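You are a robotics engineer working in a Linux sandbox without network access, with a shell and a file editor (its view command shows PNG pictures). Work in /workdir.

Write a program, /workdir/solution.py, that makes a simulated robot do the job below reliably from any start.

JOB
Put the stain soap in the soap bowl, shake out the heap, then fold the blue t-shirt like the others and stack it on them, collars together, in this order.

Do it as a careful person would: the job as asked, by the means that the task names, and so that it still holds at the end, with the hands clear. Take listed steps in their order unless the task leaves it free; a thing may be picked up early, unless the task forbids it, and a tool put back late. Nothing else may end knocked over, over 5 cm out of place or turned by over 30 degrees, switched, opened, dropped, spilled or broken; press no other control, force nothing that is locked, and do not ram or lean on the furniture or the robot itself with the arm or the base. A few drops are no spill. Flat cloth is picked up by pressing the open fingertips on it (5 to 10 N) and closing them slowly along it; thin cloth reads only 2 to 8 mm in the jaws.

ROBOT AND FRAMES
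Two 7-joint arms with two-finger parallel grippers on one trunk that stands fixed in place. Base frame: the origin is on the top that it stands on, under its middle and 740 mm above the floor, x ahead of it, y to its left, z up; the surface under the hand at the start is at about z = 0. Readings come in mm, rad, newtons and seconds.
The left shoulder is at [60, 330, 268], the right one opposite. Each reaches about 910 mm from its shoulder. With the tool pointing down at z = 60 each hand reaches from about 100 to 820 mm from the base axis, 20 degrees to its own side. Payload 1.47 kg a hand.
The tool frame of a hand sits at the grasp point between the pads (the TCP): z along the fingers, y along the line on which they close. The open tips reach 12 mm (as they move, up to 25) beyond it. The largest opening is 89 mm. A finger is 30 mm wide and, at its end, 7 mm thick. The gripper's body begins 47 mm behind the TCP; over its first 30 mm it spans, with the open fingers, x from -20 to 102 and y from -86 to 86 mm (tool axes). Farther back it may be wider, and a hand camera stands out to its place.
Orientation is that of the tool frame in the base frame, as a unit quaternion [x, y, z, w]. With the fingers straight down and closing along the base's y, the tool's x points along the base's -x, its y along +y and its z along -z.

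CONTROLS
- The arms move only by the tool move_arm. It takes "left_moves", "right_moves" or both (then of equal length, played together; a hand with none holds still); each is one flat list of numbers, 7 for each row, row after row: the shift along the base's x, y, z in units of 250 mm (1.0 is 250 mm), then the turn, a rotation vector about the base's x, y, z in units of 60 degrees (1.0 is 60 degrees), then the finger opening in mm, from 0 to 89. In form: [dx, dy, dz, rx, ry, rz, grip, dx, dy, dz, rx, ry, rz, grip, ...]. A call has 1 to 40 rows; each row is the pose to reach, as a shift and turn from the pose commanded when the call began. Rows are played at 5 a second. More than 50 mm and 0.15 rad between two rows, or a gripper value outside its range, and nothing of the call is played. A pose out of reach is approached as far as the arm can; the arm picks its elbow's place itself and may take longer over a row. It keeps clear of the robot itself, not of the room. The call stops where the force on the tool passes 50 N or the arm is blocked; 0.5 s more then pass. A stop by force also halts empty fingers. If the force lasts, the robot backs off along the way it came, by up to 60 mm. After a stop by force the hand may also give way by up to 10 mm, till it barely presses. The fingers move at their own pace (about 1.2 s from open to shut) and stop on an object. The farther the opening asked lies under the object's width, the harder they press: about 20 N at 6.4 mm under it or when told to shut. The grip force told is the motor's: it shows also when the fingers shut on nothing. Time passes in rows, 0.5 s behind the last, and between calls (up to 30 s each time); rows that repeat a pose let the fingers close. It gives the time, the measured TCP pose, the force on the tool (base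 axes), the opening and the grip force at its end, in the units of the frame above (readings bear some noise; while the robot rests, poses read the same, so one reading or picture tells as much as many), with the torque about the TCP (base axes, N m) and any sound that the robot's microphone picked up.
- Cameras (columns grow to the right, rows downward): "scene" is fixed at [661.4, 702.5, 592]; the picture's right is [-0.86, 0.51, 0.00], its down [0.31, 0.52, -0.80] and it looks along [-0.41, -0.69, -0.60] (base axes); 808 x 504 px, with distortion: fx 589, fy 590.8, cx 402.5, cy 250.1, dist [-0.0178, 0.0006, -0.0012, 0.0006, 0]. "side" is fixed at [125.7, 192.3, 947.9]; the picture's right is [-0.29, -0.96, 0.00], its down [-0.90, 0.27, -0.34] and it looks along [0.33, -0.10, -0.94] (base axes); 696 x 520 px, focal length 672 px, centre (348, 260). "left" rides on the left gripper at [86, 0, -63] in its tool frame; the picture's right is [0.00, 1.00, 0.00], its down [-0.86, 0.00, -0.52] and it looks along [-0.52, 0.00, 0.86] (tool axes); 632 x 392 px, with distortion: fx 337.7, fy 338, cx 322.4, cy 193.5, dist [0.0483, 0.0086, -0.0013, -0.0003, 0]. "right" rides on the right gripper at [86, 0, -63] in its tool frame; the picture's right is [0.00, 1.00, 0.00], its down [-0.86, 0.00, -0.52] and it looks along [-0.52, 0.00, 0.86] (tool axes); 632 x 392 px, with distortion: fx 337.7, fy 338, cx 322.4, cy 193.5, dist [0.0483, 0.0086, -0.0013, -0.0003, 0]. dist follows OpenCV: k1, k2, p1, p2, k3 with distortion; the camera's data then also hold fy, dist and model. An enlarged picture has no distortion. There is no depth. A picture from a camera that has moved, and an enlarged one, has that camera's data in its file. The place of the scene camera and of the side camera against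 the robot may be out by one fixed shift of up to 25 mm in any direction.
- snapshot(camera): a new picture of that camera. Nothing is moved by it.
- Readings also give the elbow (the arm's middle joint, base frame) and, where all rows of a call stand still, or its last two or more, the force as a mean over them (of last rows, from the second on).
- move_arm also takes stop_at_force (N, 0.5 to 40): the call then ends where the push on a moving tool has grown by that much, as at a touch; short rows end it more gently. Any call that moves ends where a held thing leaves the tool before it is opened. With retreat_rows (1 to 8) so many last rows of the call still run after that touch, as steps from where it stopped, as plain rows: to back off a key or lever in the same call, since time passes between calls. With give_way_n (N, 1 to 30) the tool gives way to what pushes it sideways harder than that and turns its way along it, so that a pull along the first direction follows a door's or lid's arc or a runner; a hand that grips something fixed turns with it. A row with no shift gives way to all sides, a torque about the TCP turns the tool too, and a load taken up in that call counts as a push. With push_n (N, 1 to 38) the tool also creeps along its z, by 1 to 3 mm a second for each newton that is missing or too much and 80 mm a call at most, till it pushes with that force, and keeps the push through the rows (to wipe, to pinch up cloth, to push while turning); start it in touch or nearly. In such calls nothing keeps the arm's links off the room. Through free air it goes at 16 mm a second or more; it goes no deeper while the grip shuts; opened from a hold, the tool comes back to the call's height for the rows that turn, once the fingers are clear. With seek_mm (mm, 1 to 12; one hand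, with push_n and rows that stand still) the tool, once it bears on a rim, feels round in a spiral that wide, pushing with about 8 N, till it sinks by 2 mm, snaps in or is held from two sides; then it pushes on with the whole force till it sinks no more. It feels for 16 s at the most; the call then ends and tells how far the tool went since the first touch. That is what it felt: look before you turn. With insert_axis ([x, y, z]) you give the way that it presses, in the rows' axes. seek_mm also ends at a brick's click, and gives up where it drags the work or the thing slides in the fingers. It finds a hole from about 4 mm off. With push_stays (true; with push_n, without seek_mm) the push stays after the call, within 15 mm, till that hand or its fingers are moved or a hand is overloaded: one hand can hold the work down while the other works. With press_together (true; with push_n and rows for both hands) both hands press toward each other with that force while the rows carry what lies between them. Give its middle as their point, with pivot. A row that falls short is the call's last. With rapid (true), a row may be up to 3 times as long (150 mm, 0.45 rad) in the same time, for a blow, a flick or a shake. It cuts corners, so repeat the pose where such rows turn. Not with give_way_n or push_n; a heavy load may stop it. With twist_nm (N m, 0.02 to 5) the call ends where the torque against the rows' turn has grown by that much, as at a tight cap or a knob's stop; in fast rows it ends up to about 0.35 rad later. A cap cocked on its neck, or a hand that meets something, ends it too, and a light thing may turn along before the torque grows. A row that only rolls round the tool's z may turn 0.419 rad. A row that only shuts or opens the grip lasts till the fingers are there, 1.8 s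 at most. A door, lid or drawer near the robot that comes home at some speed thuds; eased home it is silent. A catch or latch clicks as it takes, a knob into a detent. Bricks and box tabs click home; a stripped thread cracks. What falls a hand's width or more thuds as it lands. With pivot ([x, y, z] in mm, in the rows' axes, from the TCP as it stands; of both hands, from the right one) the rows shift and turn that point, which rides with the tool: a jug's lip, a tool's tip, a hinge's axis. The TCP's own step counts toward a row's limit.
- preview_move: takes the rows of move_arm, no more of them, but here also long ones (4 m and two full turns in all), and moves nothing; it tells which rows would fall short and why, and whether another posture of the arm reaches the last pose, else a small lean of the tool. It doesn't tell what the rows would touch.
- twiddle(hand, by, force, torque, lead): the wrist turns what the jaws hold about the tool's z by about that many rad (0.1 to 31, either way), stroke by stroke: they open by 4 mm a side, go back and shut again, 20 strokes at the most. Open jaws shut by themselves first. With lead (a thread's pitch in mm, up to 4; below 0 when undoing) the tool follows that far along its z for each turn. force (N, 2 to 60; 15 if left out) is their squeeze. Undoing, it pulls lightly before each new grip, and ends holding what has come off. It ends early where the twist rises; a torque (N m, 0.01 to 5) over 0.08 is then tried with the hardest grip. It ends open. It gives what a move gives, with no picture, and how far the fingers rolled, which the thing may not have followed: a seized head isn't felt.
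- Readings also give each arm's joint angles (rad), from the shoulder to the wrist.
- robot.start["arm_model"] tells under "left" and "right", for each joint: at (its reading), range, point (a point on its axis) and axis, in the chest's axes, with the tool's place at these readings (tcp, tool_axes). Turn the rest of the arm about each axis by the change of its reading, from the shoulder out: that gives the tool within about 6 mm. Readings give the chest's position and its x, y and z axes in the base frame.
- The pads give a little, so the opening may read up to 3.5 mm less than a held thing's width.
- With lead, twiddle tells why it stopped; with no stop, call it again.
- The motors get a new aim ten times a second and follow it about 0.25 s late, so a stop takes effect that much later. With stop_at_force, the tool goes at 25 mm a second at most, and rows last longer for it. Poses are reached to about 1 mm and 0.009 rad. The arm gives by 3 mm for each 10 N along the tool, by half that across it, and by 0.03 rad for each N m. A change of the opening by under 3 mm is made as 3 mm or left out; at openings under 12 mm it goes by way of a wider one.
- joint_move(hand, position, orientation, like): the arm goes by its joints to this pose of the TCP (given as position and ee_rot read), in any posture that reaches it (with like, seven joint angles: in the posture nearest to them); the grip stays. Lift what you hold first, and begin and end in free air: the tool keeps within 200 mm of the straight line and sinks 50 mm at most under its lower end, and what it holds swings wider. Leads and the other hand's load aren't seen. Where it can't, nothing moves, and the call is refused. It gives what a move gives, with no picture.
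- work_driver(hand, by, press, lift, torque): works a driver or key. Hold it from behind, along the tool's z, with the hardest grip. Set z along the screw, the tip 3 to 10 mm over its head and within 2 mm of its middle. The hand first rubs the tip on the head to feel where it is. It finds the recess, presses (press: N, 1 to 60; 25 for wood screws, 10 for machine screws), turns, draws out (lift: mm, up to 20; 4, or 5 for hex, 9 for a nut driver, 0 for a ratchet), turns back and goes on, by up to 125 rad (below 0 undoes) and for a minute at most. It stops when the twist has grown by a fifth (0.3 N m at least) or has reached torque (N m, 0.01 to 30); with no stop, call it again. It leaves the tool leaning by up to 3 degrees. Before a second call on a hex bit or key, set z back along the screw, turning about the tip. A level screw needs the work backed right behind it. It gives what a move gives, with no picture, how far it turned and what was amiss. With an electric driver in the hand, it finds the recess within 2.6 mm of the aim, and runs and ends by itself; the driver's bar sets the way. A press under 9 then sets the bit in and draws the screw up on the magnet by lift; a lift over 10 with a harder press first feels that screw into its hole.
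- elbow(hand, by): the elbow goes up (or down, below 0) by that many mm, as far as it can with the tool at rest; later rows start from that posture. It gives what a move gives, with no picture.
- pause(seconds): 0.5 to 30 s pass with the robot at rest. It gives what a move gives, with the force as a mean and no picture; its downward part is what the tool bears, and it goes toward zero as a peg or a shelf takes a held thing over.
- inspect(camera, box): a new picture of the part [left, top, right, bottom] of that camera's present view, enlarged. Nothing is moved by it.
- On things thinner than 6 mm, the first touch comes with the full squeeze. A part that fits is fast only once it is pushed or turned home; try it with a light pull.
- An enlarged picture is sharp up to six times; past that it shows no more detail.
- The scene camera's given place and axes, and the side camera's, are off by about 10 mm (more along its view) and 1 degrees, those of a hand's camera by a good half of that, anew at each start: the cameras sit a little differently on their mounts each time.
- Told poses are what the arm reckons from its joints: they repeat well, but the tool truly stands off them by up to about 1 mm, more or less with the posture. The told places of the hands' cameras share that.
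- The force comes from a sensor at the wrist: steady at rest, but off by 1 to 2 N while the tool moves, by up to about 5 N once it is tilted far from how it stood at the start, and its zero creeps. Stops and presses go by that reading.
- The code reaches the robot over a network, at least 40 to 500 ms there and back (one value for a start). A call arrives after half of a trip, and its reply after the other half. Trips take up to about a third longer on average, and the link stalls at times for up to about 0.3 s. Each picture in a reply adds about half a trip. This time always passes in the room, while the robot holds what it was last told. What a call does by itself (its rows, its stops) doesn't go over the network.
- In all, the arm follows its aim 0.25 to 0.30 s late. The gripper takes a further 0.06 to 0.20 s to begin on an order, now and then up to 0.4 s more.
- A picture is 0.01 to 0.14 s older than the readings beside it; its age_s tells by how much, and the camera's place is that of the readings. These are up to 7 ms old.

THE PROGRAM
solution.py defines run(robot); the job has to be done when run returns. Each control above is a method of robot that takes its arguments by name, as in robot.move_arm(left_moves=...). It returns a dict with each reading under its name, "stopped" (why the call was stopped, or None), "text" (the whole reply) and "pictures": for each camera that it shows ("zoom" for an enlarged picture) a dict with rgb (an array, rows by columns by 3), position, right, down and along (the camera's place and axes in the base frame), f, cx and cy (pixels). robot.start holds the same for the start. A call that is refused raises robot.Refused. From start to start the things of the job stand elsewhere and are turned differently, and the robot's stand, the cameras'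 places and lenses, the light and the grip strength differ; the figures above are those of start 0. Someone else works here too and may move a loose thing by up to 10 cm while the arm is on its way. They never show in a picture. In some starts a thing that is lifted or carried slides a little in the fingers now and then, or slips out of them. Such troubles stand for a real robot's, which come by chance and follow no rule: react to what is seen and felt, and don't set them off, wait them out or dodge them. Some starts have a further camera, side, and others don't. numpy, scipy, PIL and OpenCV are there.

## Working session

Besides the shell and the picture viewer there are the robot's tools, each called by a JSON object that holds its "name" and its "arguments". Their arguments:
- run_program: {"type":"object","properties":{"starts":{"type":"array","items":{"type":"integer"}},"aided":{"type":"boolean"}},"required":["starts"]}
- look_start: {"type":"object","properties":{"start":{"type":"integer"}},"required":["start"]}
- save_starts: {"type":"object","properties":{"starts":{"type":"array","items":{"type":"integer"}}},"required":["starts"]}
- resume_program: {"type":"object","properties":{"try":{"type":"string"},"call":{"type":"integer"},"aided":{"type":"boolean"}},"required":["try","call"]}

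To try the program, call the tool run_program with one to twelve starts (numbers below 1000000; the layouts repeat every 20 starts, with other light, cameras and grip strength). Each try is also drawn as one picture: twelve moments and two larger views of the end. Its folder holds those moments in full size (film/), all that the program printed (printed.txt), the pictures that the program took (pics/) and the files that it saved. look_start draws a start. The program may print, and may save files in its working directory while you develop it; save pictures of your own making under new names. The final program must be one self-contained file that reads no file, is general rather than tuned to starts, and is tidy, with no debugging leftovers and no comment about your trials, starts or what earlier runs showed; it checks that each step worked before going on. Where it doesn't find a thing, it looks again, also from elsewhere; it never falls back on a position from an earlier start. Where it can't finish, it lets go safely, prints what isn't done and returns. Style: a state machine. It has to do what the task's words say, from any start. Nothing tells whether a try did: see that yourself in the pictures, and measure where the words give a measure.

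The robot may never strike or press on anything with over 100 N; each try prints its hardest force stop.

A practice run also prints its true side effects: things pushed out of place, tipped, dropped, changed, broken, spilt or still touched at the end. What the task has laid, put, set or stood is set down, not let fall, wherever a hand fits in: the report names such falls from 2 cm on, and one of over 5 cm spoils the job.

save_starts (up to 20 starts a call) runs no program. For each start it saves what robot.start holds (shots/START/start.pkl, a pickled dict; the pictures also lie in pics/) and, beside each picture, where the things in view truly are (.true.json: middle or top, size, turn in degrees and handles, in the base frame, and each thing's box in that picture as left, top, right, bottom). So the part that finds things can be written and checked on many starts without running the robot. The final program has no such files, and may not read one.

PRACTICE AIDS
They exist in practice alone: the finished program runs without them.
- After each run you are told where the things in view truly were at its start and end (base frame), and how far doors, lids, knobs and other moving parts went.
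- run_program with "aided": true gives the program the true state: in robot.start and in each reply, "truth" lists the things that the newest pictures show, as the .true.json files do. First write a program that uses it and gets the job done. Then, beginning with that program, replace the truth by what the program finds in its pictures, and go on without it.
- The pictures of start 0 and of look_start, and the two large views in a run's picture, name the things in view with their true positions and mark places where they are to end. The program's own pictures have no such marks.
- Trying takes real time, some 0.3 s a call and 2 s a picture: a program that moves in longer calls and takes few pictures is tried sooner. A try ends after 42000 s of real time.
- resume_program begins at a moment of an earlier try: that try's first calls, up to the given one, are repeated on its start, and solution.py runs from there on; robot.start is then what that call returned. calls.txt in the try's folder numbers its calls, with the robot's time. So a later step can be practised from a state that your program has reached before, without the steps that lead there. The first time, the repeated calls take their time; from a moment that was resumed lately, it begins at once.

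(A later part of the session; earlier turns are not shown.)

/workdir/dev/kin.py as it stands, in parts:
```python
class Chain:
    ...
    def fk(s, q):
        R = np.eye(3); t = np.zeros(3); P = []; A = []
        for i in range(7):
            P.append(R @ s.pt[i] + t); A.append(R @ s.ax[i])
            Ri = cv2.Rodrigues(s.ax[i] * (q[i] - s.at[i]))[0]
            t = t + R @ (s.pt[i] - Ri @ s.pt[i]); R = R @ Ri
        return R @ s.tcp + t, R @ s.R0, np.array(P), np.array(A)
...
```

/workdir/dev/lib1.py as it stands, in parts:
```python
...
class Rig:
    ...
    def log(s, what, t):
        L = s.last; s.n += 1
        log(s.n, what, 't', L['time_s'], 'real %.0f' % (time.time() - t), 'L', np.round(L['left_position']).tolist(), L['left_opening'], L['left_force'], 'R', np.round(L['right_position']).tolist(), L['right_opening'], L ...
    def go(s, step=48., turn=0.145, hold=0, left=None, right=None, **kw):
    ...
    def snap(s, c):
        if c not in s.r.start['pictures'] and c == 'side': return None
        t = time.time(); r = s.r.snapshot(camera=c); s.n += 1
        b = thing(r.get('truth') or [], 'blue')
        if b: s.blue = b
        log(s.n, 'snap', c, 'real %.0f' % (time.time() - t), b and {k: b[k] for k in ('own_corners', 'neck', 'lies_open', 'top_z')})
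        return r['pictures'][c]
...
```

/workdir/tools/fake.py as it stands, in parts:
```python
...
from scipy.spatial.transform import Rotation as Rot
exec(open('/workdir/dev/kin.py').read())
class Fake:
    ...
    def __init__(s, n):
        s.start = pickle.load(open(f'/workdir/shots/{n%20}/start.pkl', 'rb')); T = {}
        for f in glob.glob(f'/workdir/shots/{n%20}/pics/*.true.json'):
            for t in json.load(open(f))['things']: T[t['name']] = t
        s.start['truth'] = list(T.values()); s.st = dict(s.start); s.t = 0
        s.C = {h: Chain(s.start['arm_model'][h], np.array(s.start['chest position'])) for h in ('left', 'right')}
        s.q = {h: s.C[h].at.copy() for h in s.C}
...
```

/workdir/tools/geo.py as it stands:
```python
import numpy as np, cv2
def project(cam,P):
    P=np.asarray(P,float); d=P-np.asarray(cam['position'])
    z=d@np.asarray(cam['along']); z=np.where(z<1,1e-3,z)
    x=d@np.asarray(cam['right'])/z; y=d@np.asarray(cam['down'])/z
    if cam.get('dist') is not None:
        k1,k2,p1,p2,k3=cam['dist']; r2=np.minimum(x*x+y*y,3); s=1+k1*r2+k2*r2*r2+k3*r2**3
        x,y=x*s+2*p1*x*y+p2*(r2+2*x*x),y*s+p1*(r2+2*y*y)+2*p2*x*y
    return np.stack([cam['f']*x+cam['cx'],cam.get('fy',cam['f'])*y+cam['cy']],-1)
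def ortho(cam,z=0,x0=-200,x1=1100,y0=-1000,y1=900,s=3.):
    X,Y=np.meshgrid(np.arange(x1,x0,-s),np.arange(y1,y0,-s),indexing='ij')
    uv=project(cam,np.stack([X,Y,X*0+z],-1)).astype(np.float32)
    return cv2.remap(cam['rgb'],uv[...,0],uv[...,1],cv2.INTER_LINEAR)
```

View /workdir/view/a.jpg

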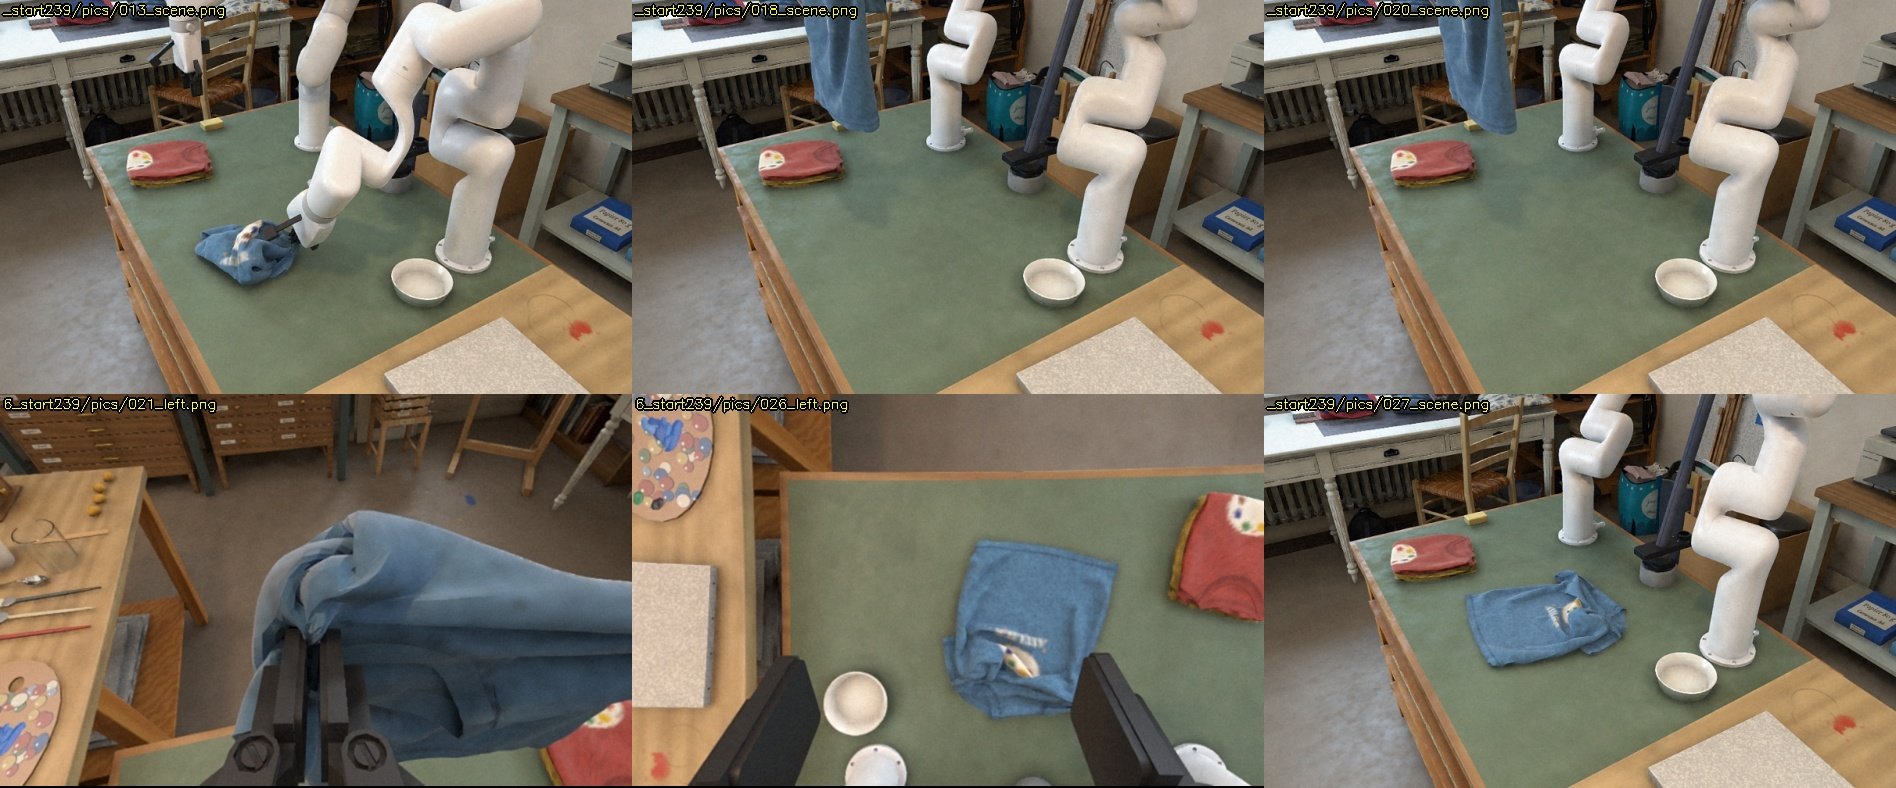

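View /workdir/view/b.jpg

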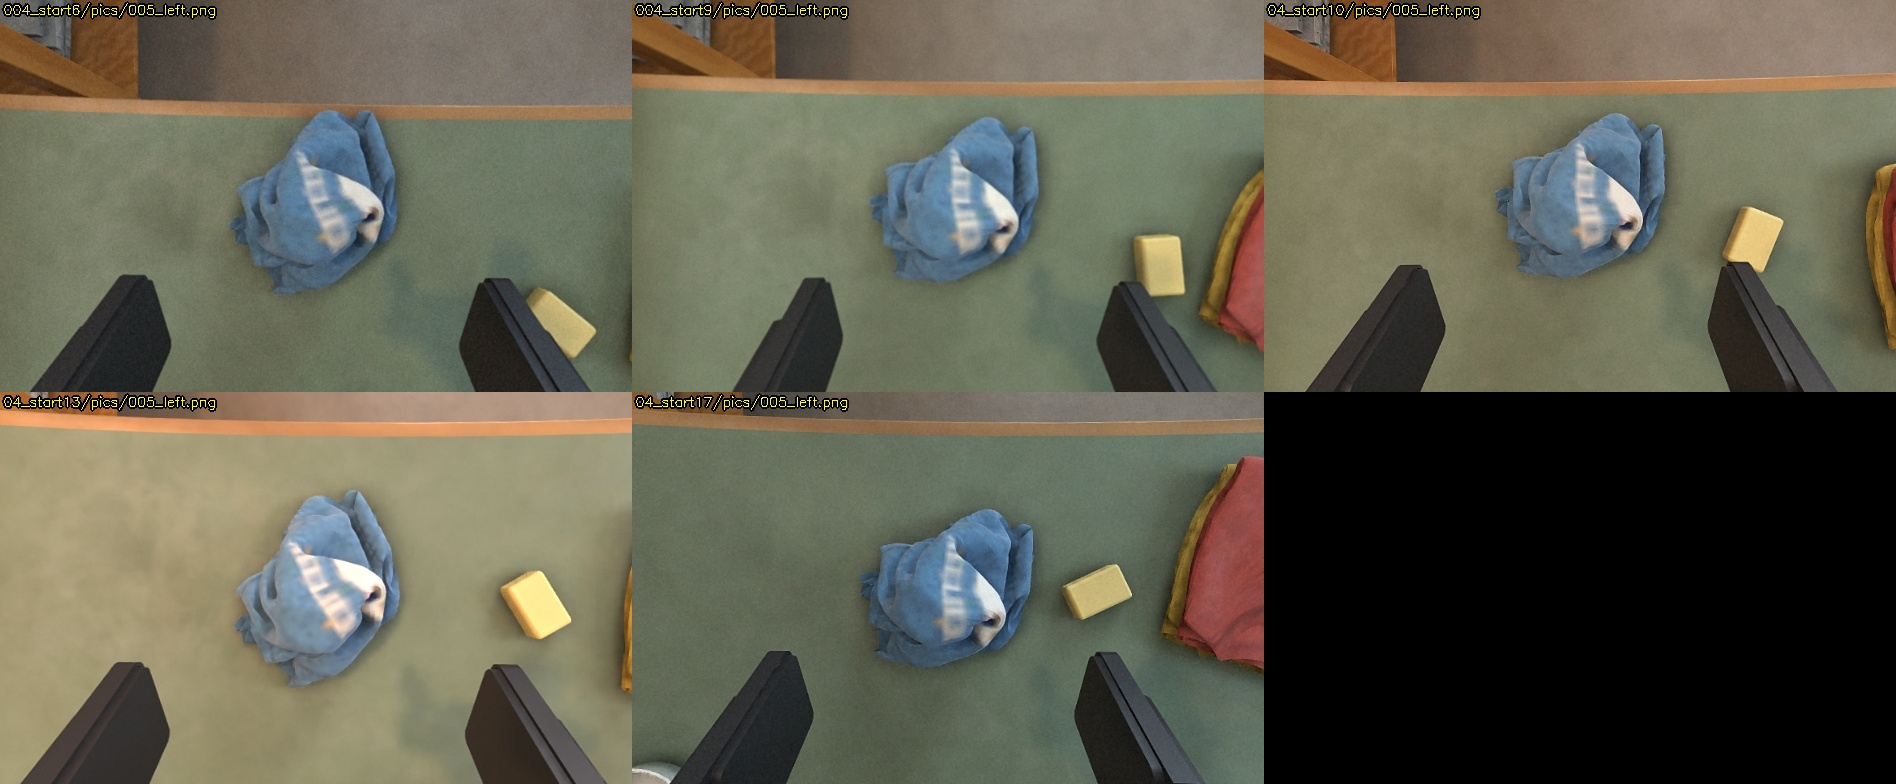

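```bash
cd /workdir; cat > tools/pic.py <<'E'
import json, cv2, numpy as np, sys, glob
sys.path.insert(0,'/workdir/tools')
from geo import *
def load(f):
    c=json.load(open(f[:-4]+'.json')); c['rgb']=cv2.imread(f)[...,::-1].copy(); return c
def grid(im,x1,y1,s,step=100):
    im=im.copy(); h,w=im.shape[:2]
    for x in range(int(x1//step*step),int(x1-h*s),-step):
        r=int((x1-x)/s); cv2.line(im,(0,r),(w,r),(255,255,0),1); cv2.putText(im,str(x),(2,r-2),0,.35,(255,255,255))
    for y in range(int(y1//step*step),int(y1-w*s),-step):
        c=int((y1-y)/s); cv2.line(im,(c,0),(c,h),(255,255,0),1); cv2.putText(im,str(y),(c+2,10),0,.35,(255,255,255))
    return im
E
cat runs/006_start239/pics/026_left.json; python3 - <<'E'
import sys; sys.path.insert(0,'tools')
from pic import *
out=[]
for s in (239,99,119,199,159,179):
    fs=sorted(glob.glob(f'runs/006_start{s}/pics/*left.png'))
    c=load(fs[-1]); o=ortho(c,3,100,760,-400,400,1.25); g=grid(o,760,400,1.25); out.append(cv2.addWeighted(o,.7,g,.3,0))
im=np.vstack([np.hstack(out[:3]),np.hstack(out[3:])]); cv2.imwrite('view/a.jpg',im[...,::-1])
E
for s in 239 99 119 199; do tail -n1 runs/006_start$s/log.txt; done
```

```text
{"position": [461.2, 170.4, 719.3], "right": [-0.0018, -1.0, 0.0009], "down": [-1.0, 0.0018, 0.0011], "along": [-0.0011, -0.0009, -1.0], "f": 337.7, "cx": 322.4, "cy": 193.5, "fy": 338.0, "dist": [0.0483, 0.0086, -0.0013, -0.0003, 0], "model": "radial", "age_s": 0.039}22 snap scene real 2 {'own_corners': [[499.0, -182.0, 12.0], [529.0, 83.0, 1.0], [333.0, 174.0, 1.0], [233.0, -121.0, 10.0]], 'neck': [203.0, 128.0, 2.0], 'lies_open': 0.59, 'top_z': 60.0}
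22 snap scene real 2 {'own_corners': [[592.0, -177.0, 2.0], [404.0, 128.0, 9.0], [266.0, -46.0, 8.0], [316.0, -241.0, 34.0]], 'neck': [386.0, -107.0, 2.0], 'lies_open': 0.48, 'top_z': 54.0}
22 snap scene real 2 {'own_corners': [[552.0, -150.0, 9.0], [371.0, 133.0, 5.0], [213.0, -56.0, 22.0], [332.0, -246.0, 31.0]], 'neck': [390.0, -102.0, 2.0], 'lies_open': 0.46, 'top_z': 61.0}
22 snap scene real 2 {'own_corners': [[332.0, -116.0, 15.0], [458.0, 32.0, 5.0], [155.0, 151.0, 1.0], [381.0, -261.0, 3.0]], 'neck': [369.0, -19.0, 2.0], 'lies_open': 0.46, 'top_z': 51.0}
```

View /workdir/view/a.jpg

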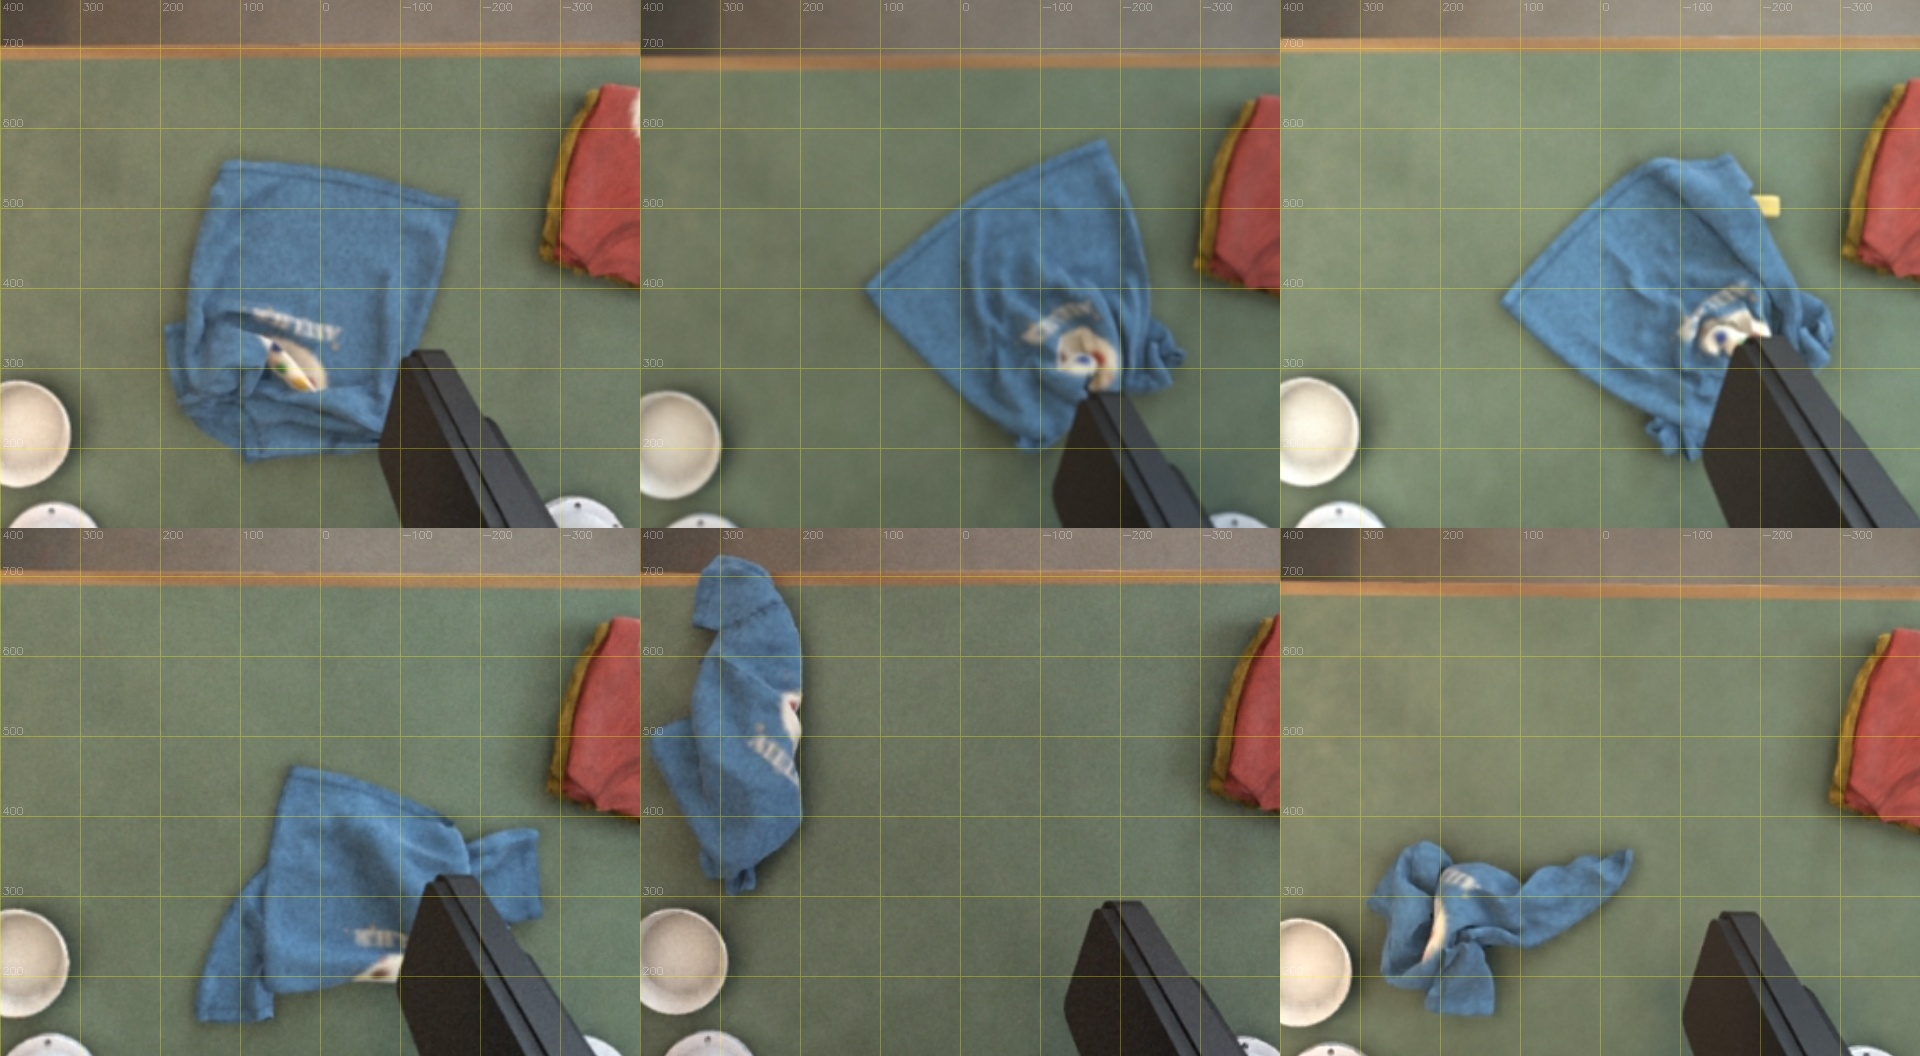

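```bash
cd /workdir; python3 - <<'E'
import json,glob,pickle,numpy as np,sys,cv2
sys.path.insert(0,'tools')
from pic import *
out=[]
for n in range(20):
    T={}
    for f in glob.glob(f'shots/{n}/pics/*.true.json'):
        for t in json.load(open(f))['things']: T[t['name']]=t
    g=lambda k:[t for t in T.values() if k in t['name']]
    b=g('blue')[0]; r=g('red'); w=g('soap bowl'); s=g('stain')
    d=np.array(b['neck'])-b['centre']
    print(n,'heap',b['centre'][:2],'ang %.0f'%np.degrees(np.arctan2(d[1],d[0])),'pile',r and (r[0]['centre'][:2],r[0]['yaw'],r[0]['size']),'bowl',w and w[0]['centre'][:2],'soap',s and s[0]['centre'][:2])
    S=pickle.load(open(f'shots/{n}/start.pkl','rb')); o=ortho(S['pictures']['scene'],0,-100,1100,-750,850,4.2)
    o=cv2.addWeighted(o,.75,grid(o,1100,850,4.2,200),.25,0); cv2.putText(o,str(n),(170,30),0,.8,(255,255,255),2); out.append(o)
im=np.vstack([np.hstack(out[i:i+5]) for i in range(0,20,5)]); cv2.imwrite('view/a.jpg',im[...,::-1])
E
```

```text
0 heap [502.0, 127.0] ang 175 pile ([483.0, -268.0], 79.0, [215.0, 244.0, 21.0]) bowl [259.0, 418.0] soap [476.0, -74.0]
1 heap [523.0, 277.0] ang 168 pile ([523.0, -167.0], 88.0, [215.0, 244.0, 21.0]) bowl [180.0, 511.0] soap [472.0, 70.0]
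2 heap [422.0, 212.0] ang -110 pile [] bowl [] soap [559.0, 149.0]
3 heap [516.0, -133.0] ang 151 pile ([520.0, -513.0], 97.0, [215.0, 244.0, 21.0]) bowl [241.0, 172.0] soap [445.0, -253.0]
4 heap [582.0, 86.0] ang 149 pile ([478.0, -323.0], 72.0, [215.0, 244.0, 21.0]) bowl [211.0, 319.0] soap [448.0, -125.0]
5 heap [508.0, -43.0] ang 141 pile ([491.0, -531.0], 114.0, [215.0, 244.0, 21.0]) bowl [249.0, 212.0] soap [449.0, -253.0]
6 heap [574.0, 91.0] ang 158 pile ([479.0, -396.0], 79.0, [215.0, 244.0, 21.0]) bowl [228.0, 275.0] soap [440.0, -188.0]
7 heap [453.0, -10.0] ang 140 pile ([429.0, -473.0], 111.0, [215.0, 244.0, 21.0]) bowl [218.0, 321.0] soap [443.0, -216.0]
8 heap [543.0, -20.0] ang 132 pile ([479.0, -518.0], 78.0, [215.0, 244.0, 21.0]) bowl [259.0, 236.0] soap [459.0, -254.0]
9 heap [544.0, -21.0] ang 142 pile ([479.0, -444.0], 72.0, [215.0, 244.0, 21.0]) bowl [210.0, 205.0] soap [472.0, -263.0]
10 heap [549.0, 61.0] ang 139 pile ([486.0, -386.0], 98.0, [215.0, 244.0, 21.0]) bowl [217.0, 288.0] soap [500.0, -140.0]
11 heap [486.0, -85.0] ang 133 pile ([513.0, -505.0], 102.0, [215.0, 244.0, 21.0]) bowl [263.0, 270.0] soap [499.0, -306.0]
12 heap [410.0, 200.0] ang -124 pile [] bowl [] soap [586.0, 172.0]
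13 heap [492.0, -61.0] ang 166 pile ([476.0, -527.0], 85.0, [215.0, 244.0, 21.0]) bowl [200.0, 226.0] soap [479.0, -313.0]
14 heap [443.0, 1.0] ang 138 pile ([439.0, -479.0], 80.0, [215.0, 244.0, 21.0]) bowl [195.0, 224.0] soap [407.0, -235.0]
15 heap [523.0, -45.0] ang 165 pile ([509.0, -480.0], 106.0, [215.0, 244.0, 21.0]) bowl [159.0, 183.0] soap [501.0, -285.0]
16 heap [570.0, 269.0] ang 160 pile ([509.0, -200.0], 70.0, [215.0, 244.0, 21.0]) bowl [236.0, 541.0] soap [450.0, 75.0]
17 heap [485.0, 17.0] ang 134 pile [] bowl [224.0, 367.0] soap [486.0, -161.0]
18 heap [464.0, 206.0] ang 167 pile ([448.0, -241.0], 119.0, [215.0, 244.0, 21.0]) bowl [207.0, 482.0] soap [431.0, 25.0]
19 heap [496.0, 17.0] ang 158 pile ([509.0, -409.0], 77.0, [215.0, 244.0, 21.0]) bowl [220.0, 365.0] soap [493.0, -156.0]
```

View /workdir/view/a.jpg

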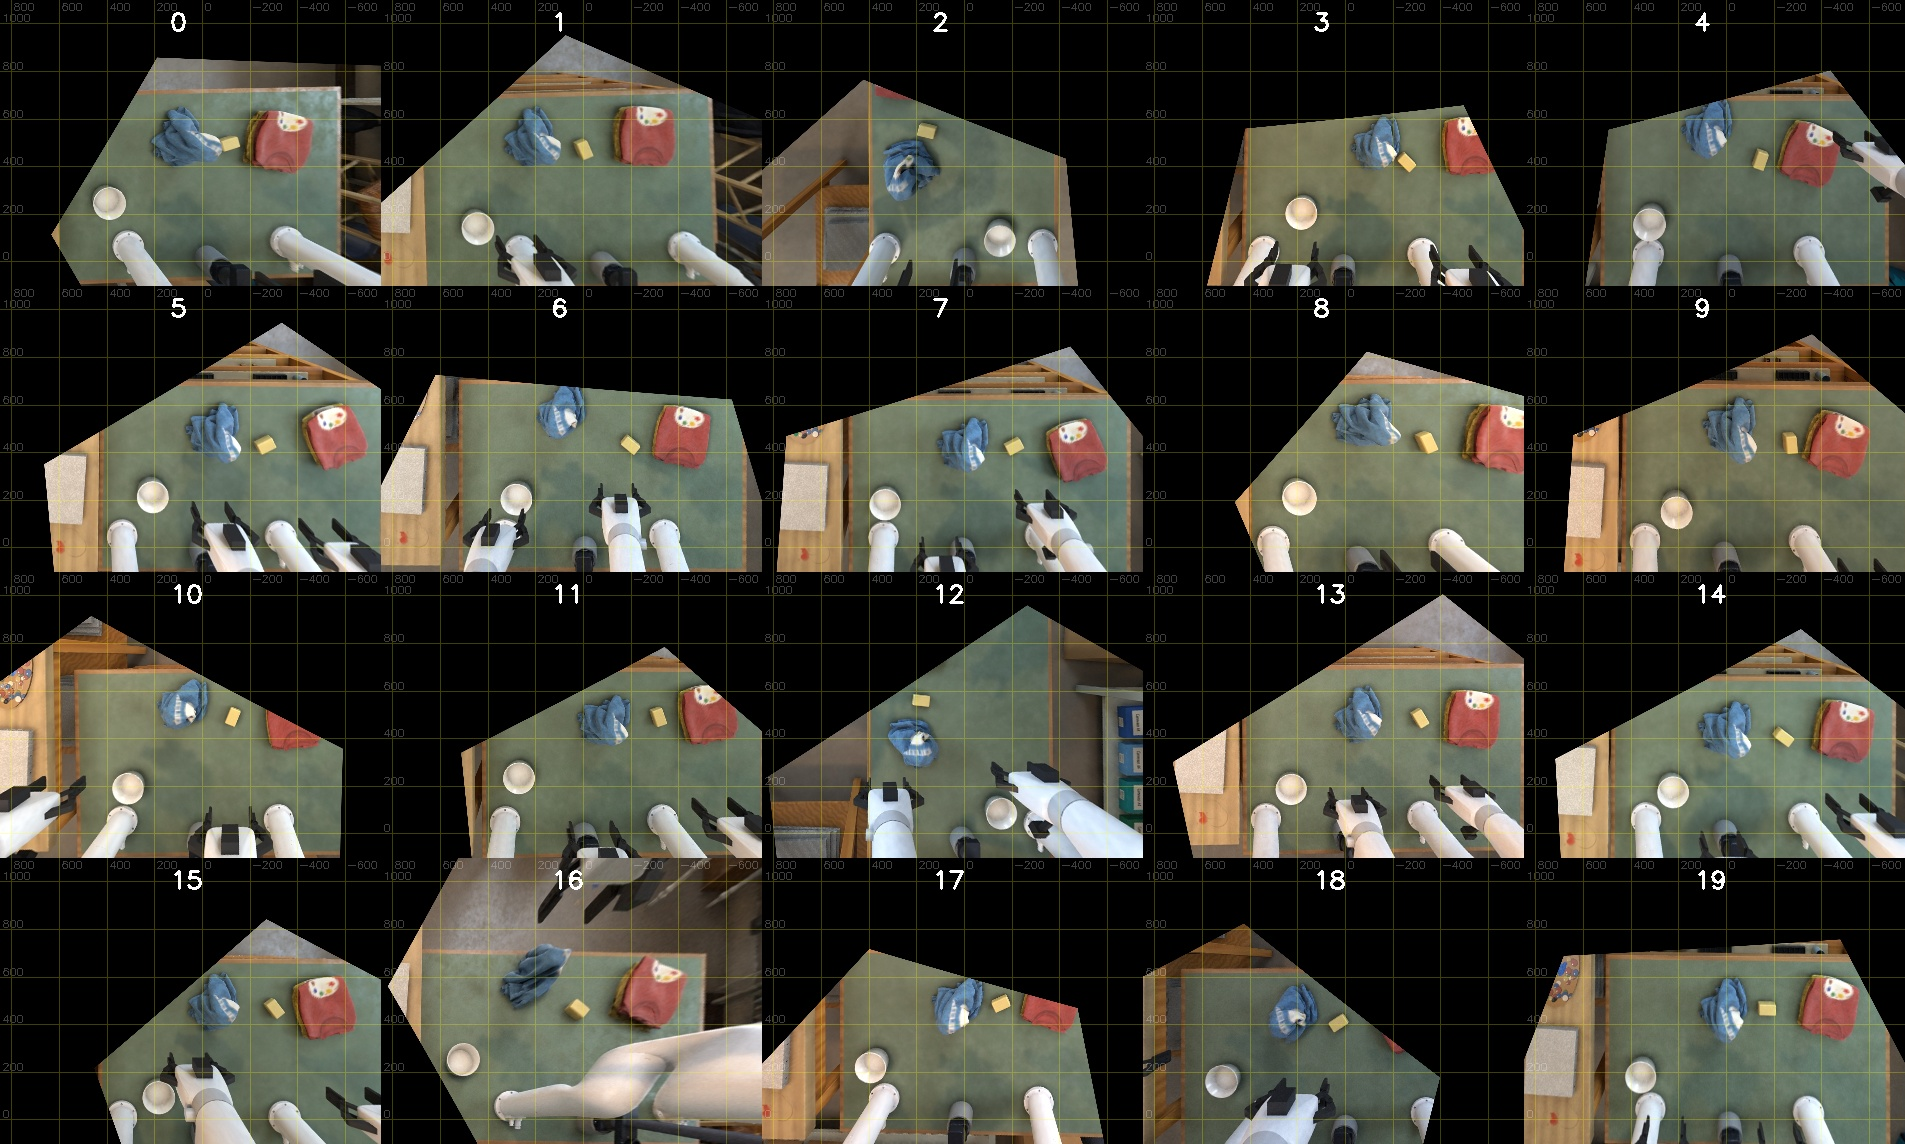

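```bash
cd /workdir; python3 - <<'E'
import pickle,numpy as np
np.set_printoptions(precision=3,suppress=True)
S=pickle.load(open('shots/19/start.pkl','rb'))
print(S.keys())
for h in('left','right'):
    m=S['arm_model'][h]
    for k in m: print(h,k,np.array(m[k]).tolist())
from scipy.spatial.transform import Rotation as Rot
exec(open('dev/kin.py').read().replace('class','import cv2\nclass',1))
C=Chain(S['arm_model']['left'],np.array(S['chest position']))
for q in ([0,0,0,0,0,0,0],[0,0,0,1.57,0,1.57,0],[0,0,0,1.57,0,1.57,.5]):
    t,R,P,A=C.fk(np.array(q)); print(q,t,Rot.from_matrix(R).as_quat()); print(P)
for n in range(20):
    S=pickle.load(open(f'shots/{n}/start.pkl','rb')); print(n,S['chest position'],np.round(S['left_position']),np.round(S['right_position']),list(S['pictures']),S['pictures']['left']['rgb'].shape,round(S['pictures']['left']['f']))
E
sed -n '8,19p' runs/006_start99/log.txt | cut -c1-170; cat runs/006_start99/calls.txt | cut -c1-150 | head -20
```

```text
dict_keys(['stopped', 'text', 'time_s', 'left_position', 'left_ee_rot', 'left_force', 'left_torque', 'left_opening', 'left_grip_force', 'left_joint angles', 'left_elbow', 'right_position', 'right_ee_rot', 'right_force', 'right_torque', 'right_opening', 'right_grip_force', 'right_joint angles', 'right_elbow', 'chest position', 'chest axes', 'pictures', 'arm_model'])
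left at [1.45997, -0.66776, -0.83235, 2.11342, -0.47752, 1.5214, -2.36824]
left range [[-3.05433, 3.05433], [-2.02458, 2.05949], [-3.05433, 3.05433], [-0.05236, 3.15905], [-3.05433, 3.05433], [-1.65806, 3.10669], [-3.05433, 3.05433]]
left point [[60.0, 330.0, 0.0], [60.0, 330.0, 0.0], [39.9, 510.3, 230.1], [81.6, 487.0, 252.0], [353.6, 271.2, 304.1], [353.6, 271.2, 304.1], [408.2, 218.1, 207.2]]
left axis [[0.0, 0.0, -1.0], [0.9939, 0.1105, 0.0], [0.0684, -0.6155, -0.7852], [0.6048, 0.6515, -0.458], [-0.7148, 0.6977, 0.0485], [0.6985, 0.7156, 0.0013], [-0.0015, -0.0003, 1.0]]
left slides [False, False, False, False, False, False, False]
left tcp [408.4, 218.2, 57.4]
left tool_axes [[-1.0, 0.0001, -0.0015], [0.0001, 1.0, 0.0003], [0.0015, 0.0003, -1.0]]
right at [0.8423, -0.28536, -0.18361, 2.09387, -0.05184, 1.33081, -2.46179]
right range [[-3.05433, 3.05433], [-2.02458, 2.05949], [-3.05433, 3.05433], [-0.05236, 3.15905], [-3.05433, 3.05433], [-1.65806, 3.10669], [-3.05433, 3.05433]]
right point [[60.0, -330.0, 0.0], [60.0, -330.0, 0.0], [5.1, -391.5, 281.2], [45.2, -361.0, 295.7], [321.1, -143.8, 288.8], [321.1, -143.8, 288.8], [380.1, -96.1, 191.7]]
right axis [[0.0, 0.0, 1.0], [-0.7462, 0.6657, 0.0], [-0.1874, -0.21, 0.9596], [-0.617, 0.7853, 0.0514], [0.7558, 0.6094, -0.2396], [-0.6275, 0.7786, 0.0011], [-0.0022, -0.0004, -1.0]]
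right slides [False, False, False, False, False, False, False]
right tcp [379.7, -96.2, 41.9]
right tool_axes [[-1.0, 0.0014, 0.0022], [0.0014, 1.0, -0.0004], [-0.0022, -0.0004, -1.0]]
[0, 0, 0, 0, 0, 0, 0] [ -41.093  329.87  1150.127] [-0.  0.  1. -0.]
[[  59.9    329.9    267.9  ]
 [  59.9    329.9    267.9  ]
 [  59.934  329.846  560.916]
 [ 112.483  329.854  560.921]
 [  35.023  329.914  903.365]
 [  35.023  329.914  903.365]
 [ -41.061  329.924 1000.327]]
[0, 0, 0, 1.57, 0, 1.57, 0] [531.374 329.875 392.013] [ 1.    -0.     0.001 -0.   ]
[[ 59.9   329.9   267.9  ]
 [ 59.9   329.9   267.9  ]
 [ 59.934 329.846 560.916]
 [112.483 329.854 560.921]
 [454.865 329.896 638.653]
 [454.865 329.896 638.653]
 [531.104 329.92  541.813]]
[0, 0, 0, 1.57, 0, 1.57, 0.5] [531.398 329.894 392.013] [0.969 0.247 0.001 0.   ]
[[ 59.9   329.9   267.9  ]
 [ 59.9   329.9   267.9  ]
 [ 59.934 329.846 560.916]
 [112.483 329.854 560.921]
 [454.865 329.896 638.653]
 [454.865 329.896 638.653]
 [531.104 329.92  541.813]]
0 [-0.0, 0.1, 267.9] [358. 294. 362.] [384. -75. 330.] ['scene', 'right', 'left', 'side'] (392, 632, 3) 338
1 [-0.0, 0.1, 268.1] [398. 529. 344.] [391.  10. 372.] ['scene', 'right', 'left', 'side'] (392, 632, 3) 338
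2 [0.0, -0.0, 268.2] [375. 399. 374.] [463.   2. 337.] ['scene', 'right', 'left', 'side'] (392, 632, 3) 338
3 [-0.2, -0.0, 267.8] [373. 118. 322.] [ 374. -270.  327.] ['scene', 'right', 'left', 'side'] (392, 632, 3) 338
4 [-0.1, -0.1, 268.0] [339. 196. 372.] [ 665. -330.  216.] ['scene', 'right', 'left', 'side'] (392, 632, 3) 338
5 [0.1, 0.1, 267.9] [450. 105. 268.] [ 420. -195.  283.] ['scene', 'right', 'left', 'side'] (392, 632, 3) 338
6 [-0.1, 0.1, 267.8] [408. 218. 315.] [ 450. -109.  270.] ['scene', 'right', 'left', 'side'] (392, 632, 3) 338
7 [-0.0, 0.0, 268.0] [363. 147. 354.] [ 436. -155.  276.] ['scene', 'right', 'left', 'side'] (392, 632, 3) 338
8 [0.1, -0.2, 267.9] [369. 130. 311.] [ 424. -186.  295.] ['scene', 'right', 'left', 'side'] (392, 632, 3) 338
9 [-0.2, 0.1, 268.0] [371. 125. 353.] [ 398. -236.  285.] ['scene', 'right', 'left', 'side'] (392, 632, 3) 338
10 [0.1, -0.1, 267.9] [448. 277. 343.] [ 370. -130.  344.] ['scene', 'right', 'left', 'side'] (392, 632, 3) 338
11 [-0.1, 0.0, 268.0] [382.  84. 358.] [ 382. -261.  297.] ['scene', 'right', 'left', 'side'] (392, 632, 3) 338
12 [0.1, -0.1, 268.0] [406. 334. 302.] [463.   3. 334.] ['scene', 'right', 'left', 'side'] (392, 632, 3) 338
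13 [-0.0, 0.2, 268.2] [382.  87. 330.] [ 399. -235.  302.] ['scene', 'right', 'left', 'side'] (392, 632, 3) 338
14 [0.2, -0.1, 268.1] [354. 168. 341.] [ 415. -205.  298.] ['scene', 'right', 'left', 'side'] (392, 632, 3) 338
15 [0.2, -0.0, 268.0] [445. 127. 269.] [ 384. -260.  312.] ['scene', 'right', 'left', 'side'] (392, 632, 3) 338
16 [-0.0, 0.0, 268.0] [422. 483. 313.] [386.  67. 328.] ['scene', 'right', 'left', 'side'] (392, 632, 3) 338
17 [-0.1, 0.0, 268.0] [354. 167. 349.] [ 378. -101.  370.] ['scene', 'right', 'left', 'side'] (392, 632, 3) 338
18 [0.1, -0.3, 268.1] [426. 479. 276.] [389.  46. 336.] ['scene', 'right', 'left', 'side'] (392, 632, 3) 338
19 [-0.1, -0.1, 267.9] [409. 218. 325.] [380. -96. 310.] ['scene', 'right', 'left', 'side'] (392, 632, 3) 338
8 move6 t 24.9 real 135 L [471.0, 100.0, 29.0] 7.6 [0.4, 0.2, 9.1] R [420.0, -380.0, 250.0] 58.3 [-0.3, -0.1, 0.2]  | q [0.319, 0.349, 0.187, 2.251, -0.12, 0.538, -0.663]
9 move10 t 27.6 real 190 L [448.0, 192.0, 70.0] 6.8 [-0.1, 0.2, -0.9] R [420.0, -380.0, 250.0] 58.3 [-0.2, 0.1, 0.2]  | q [-0.134, 0.124, 0.248, 2.475, 0.963, 0.726, -0.6
10 snap scene real 13 {'own_corners': [[569.0, 84.0, 2.0], [494.0, 109.0, 2.0], [434.0, 178.0, 50.0], [577.0, -26.0, 4.0]], 'neck': [389.0, 66.0, 2.0], 'lies_open': 0.25,
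11 move4 t 29.7 real 108 L [449.0, 192.0, 70.0] 6.8 [0.0, 0.2, -0.6] R [574.0, -21.0, 169.0] 45.1 [-0.6, 0.2, 0.3]  | q [-0.133, 0.126, 0.248, 2.473, 0.962, 0.724, -0.688
12 move6 t 32.9 real 285 L [449.0, 192.0, 70.0] 6.8 [-0.1, 0.1, -0.6] R [577.0, -19.0, 30.0] 7.6 [0.6, 0.6, 10.1]  | q [-0.134, 0.126, 0.248, 2.473, 0.96, 0.726, -0.688] 
13 move9 t 35.4 real 298 L [478.0, 250.0, 641.0] 5.2 [-1.4, -10.6, -1.5] R [477.0, -213.0, 640.0] 7.6 [-0.4, 10.6, 0.6]  | q [-0.311, -0.777, 0.284, 2.101, 0.611, 0.623, 
14 snap scene real 17 {'own_corners': [[620.0, -120.0, 365.0], [530.0, 171.0, 406.0], [496.0, 247.0, 620.0], [501.0, -211.0, 640.0]], 'neck': [522.0, -3.0, 528.0], 'lies_
15 move7 t 37.8 real 135 L [478.0, 251.0, 641.0] 5.2 [-1.5, -11.0, -1.7] R [477.0, -214.0, 640.0] 7.6 [-0.1, 11.2, 0.8]  | q [-0.304, -0.777, 0.281, 2.105, 0.609, 0.616, 
16 snap scene real 11 {'own_corners': [[537.0, -140.0, 351.0], [561.0, 182.0, 393.0], [496.0, 247.0, 621.0], [501.0, -211.0, 639.0]], 'neck': [518.0, -4.0, 529.0], 'lies_
17 snap left real 16 {'own_corners': [[539.0, -140.0, 351.0], [525.0, 183.0, 390.0], [496.0, 247.0, 621.0], [501.0, -211.0, 639.0]], 'neck': [519.0, -4.0, 529.0], 'lies_o
18 move14 t 41.9 real 220 L [323.0, 255.0, 53.0] 5.5 [-1.4, -16.7, -0.4] R [323.0, -215.0, 54.0] 7.6 [1.2, 17.1, -0.1]  | q [-0.316, -0.361, 0.705, 2.925, 0.485, 0.538, -
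19 move4 t 44.7 real 154 L [320.0, 260.0, 180.0] 60.0 [-0.1, -0.3, 0.1] R [320.0, -220.0, 180.0] 60.0 [-0.1, -0.1, -0.1]  | q [-0.286, -0.775, 0.515, 2.752, 0.391, 1.122,
1 3.5 s joint_move
2 7.0 s joint_move
3 9.3 s move_arm
4 12.8 s move_arm
5 15.7 s move_arm
6 20.2 s move_arm
7 21.7 s move_arm
8 24.9 s move_arm
9 27.6 s move_arm
10 27.8 s snapshot
11 29.7 s move_arm
12 32.9 s move_arm
13 35.4 s move_arm
14 35.5 s snapshot
15 37.8 s move_arm
16 37.9 s snapshot
17 38.2 s snapshot
18 41.9 s move_arm
19 44.7 s move_arm
20 47.0 s move_arm
```

```bash
cd /workdir; python3 - <<'E'
import sys,json; sys.path.insert(0,'tools')
from pic import *
out=[]
for f in ['runs/004_start6/pics/007_zoom.png','runs/004_start9/pics/007_zoom.png']:
    c=load(f); n=int(f.split('start')[1].split('/')[0])
    b=[t for t in json.load(open(f'shots/{n}/pics/000_scene.true.json'))['things'] if 'blue' in t['name']][0]
    im=cv2.resize(c['rgb'],None,fx=2,fy=2,interpolation=cv2.INTER_CUBIC)
    for nm,p in zip(['A','B','S1','S2','N','c0','c1','c2','c3'],b['own_corners']+[b['neck']]+b['corners']):
        u=(project(c,p)*2).astype(int); cv2.circle(im,tuple(u.tolist()),4,(255,0,0),-1); cv2.putText(im,nm,tuple((u+5).tolist()),0,.6,(255,255,0),2)
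    out.append(im[:,170:1100])
cv2.imwrite('view/a.jpg',np.hstack(out)[...,::-1])
E
```

```text
(no output)
```

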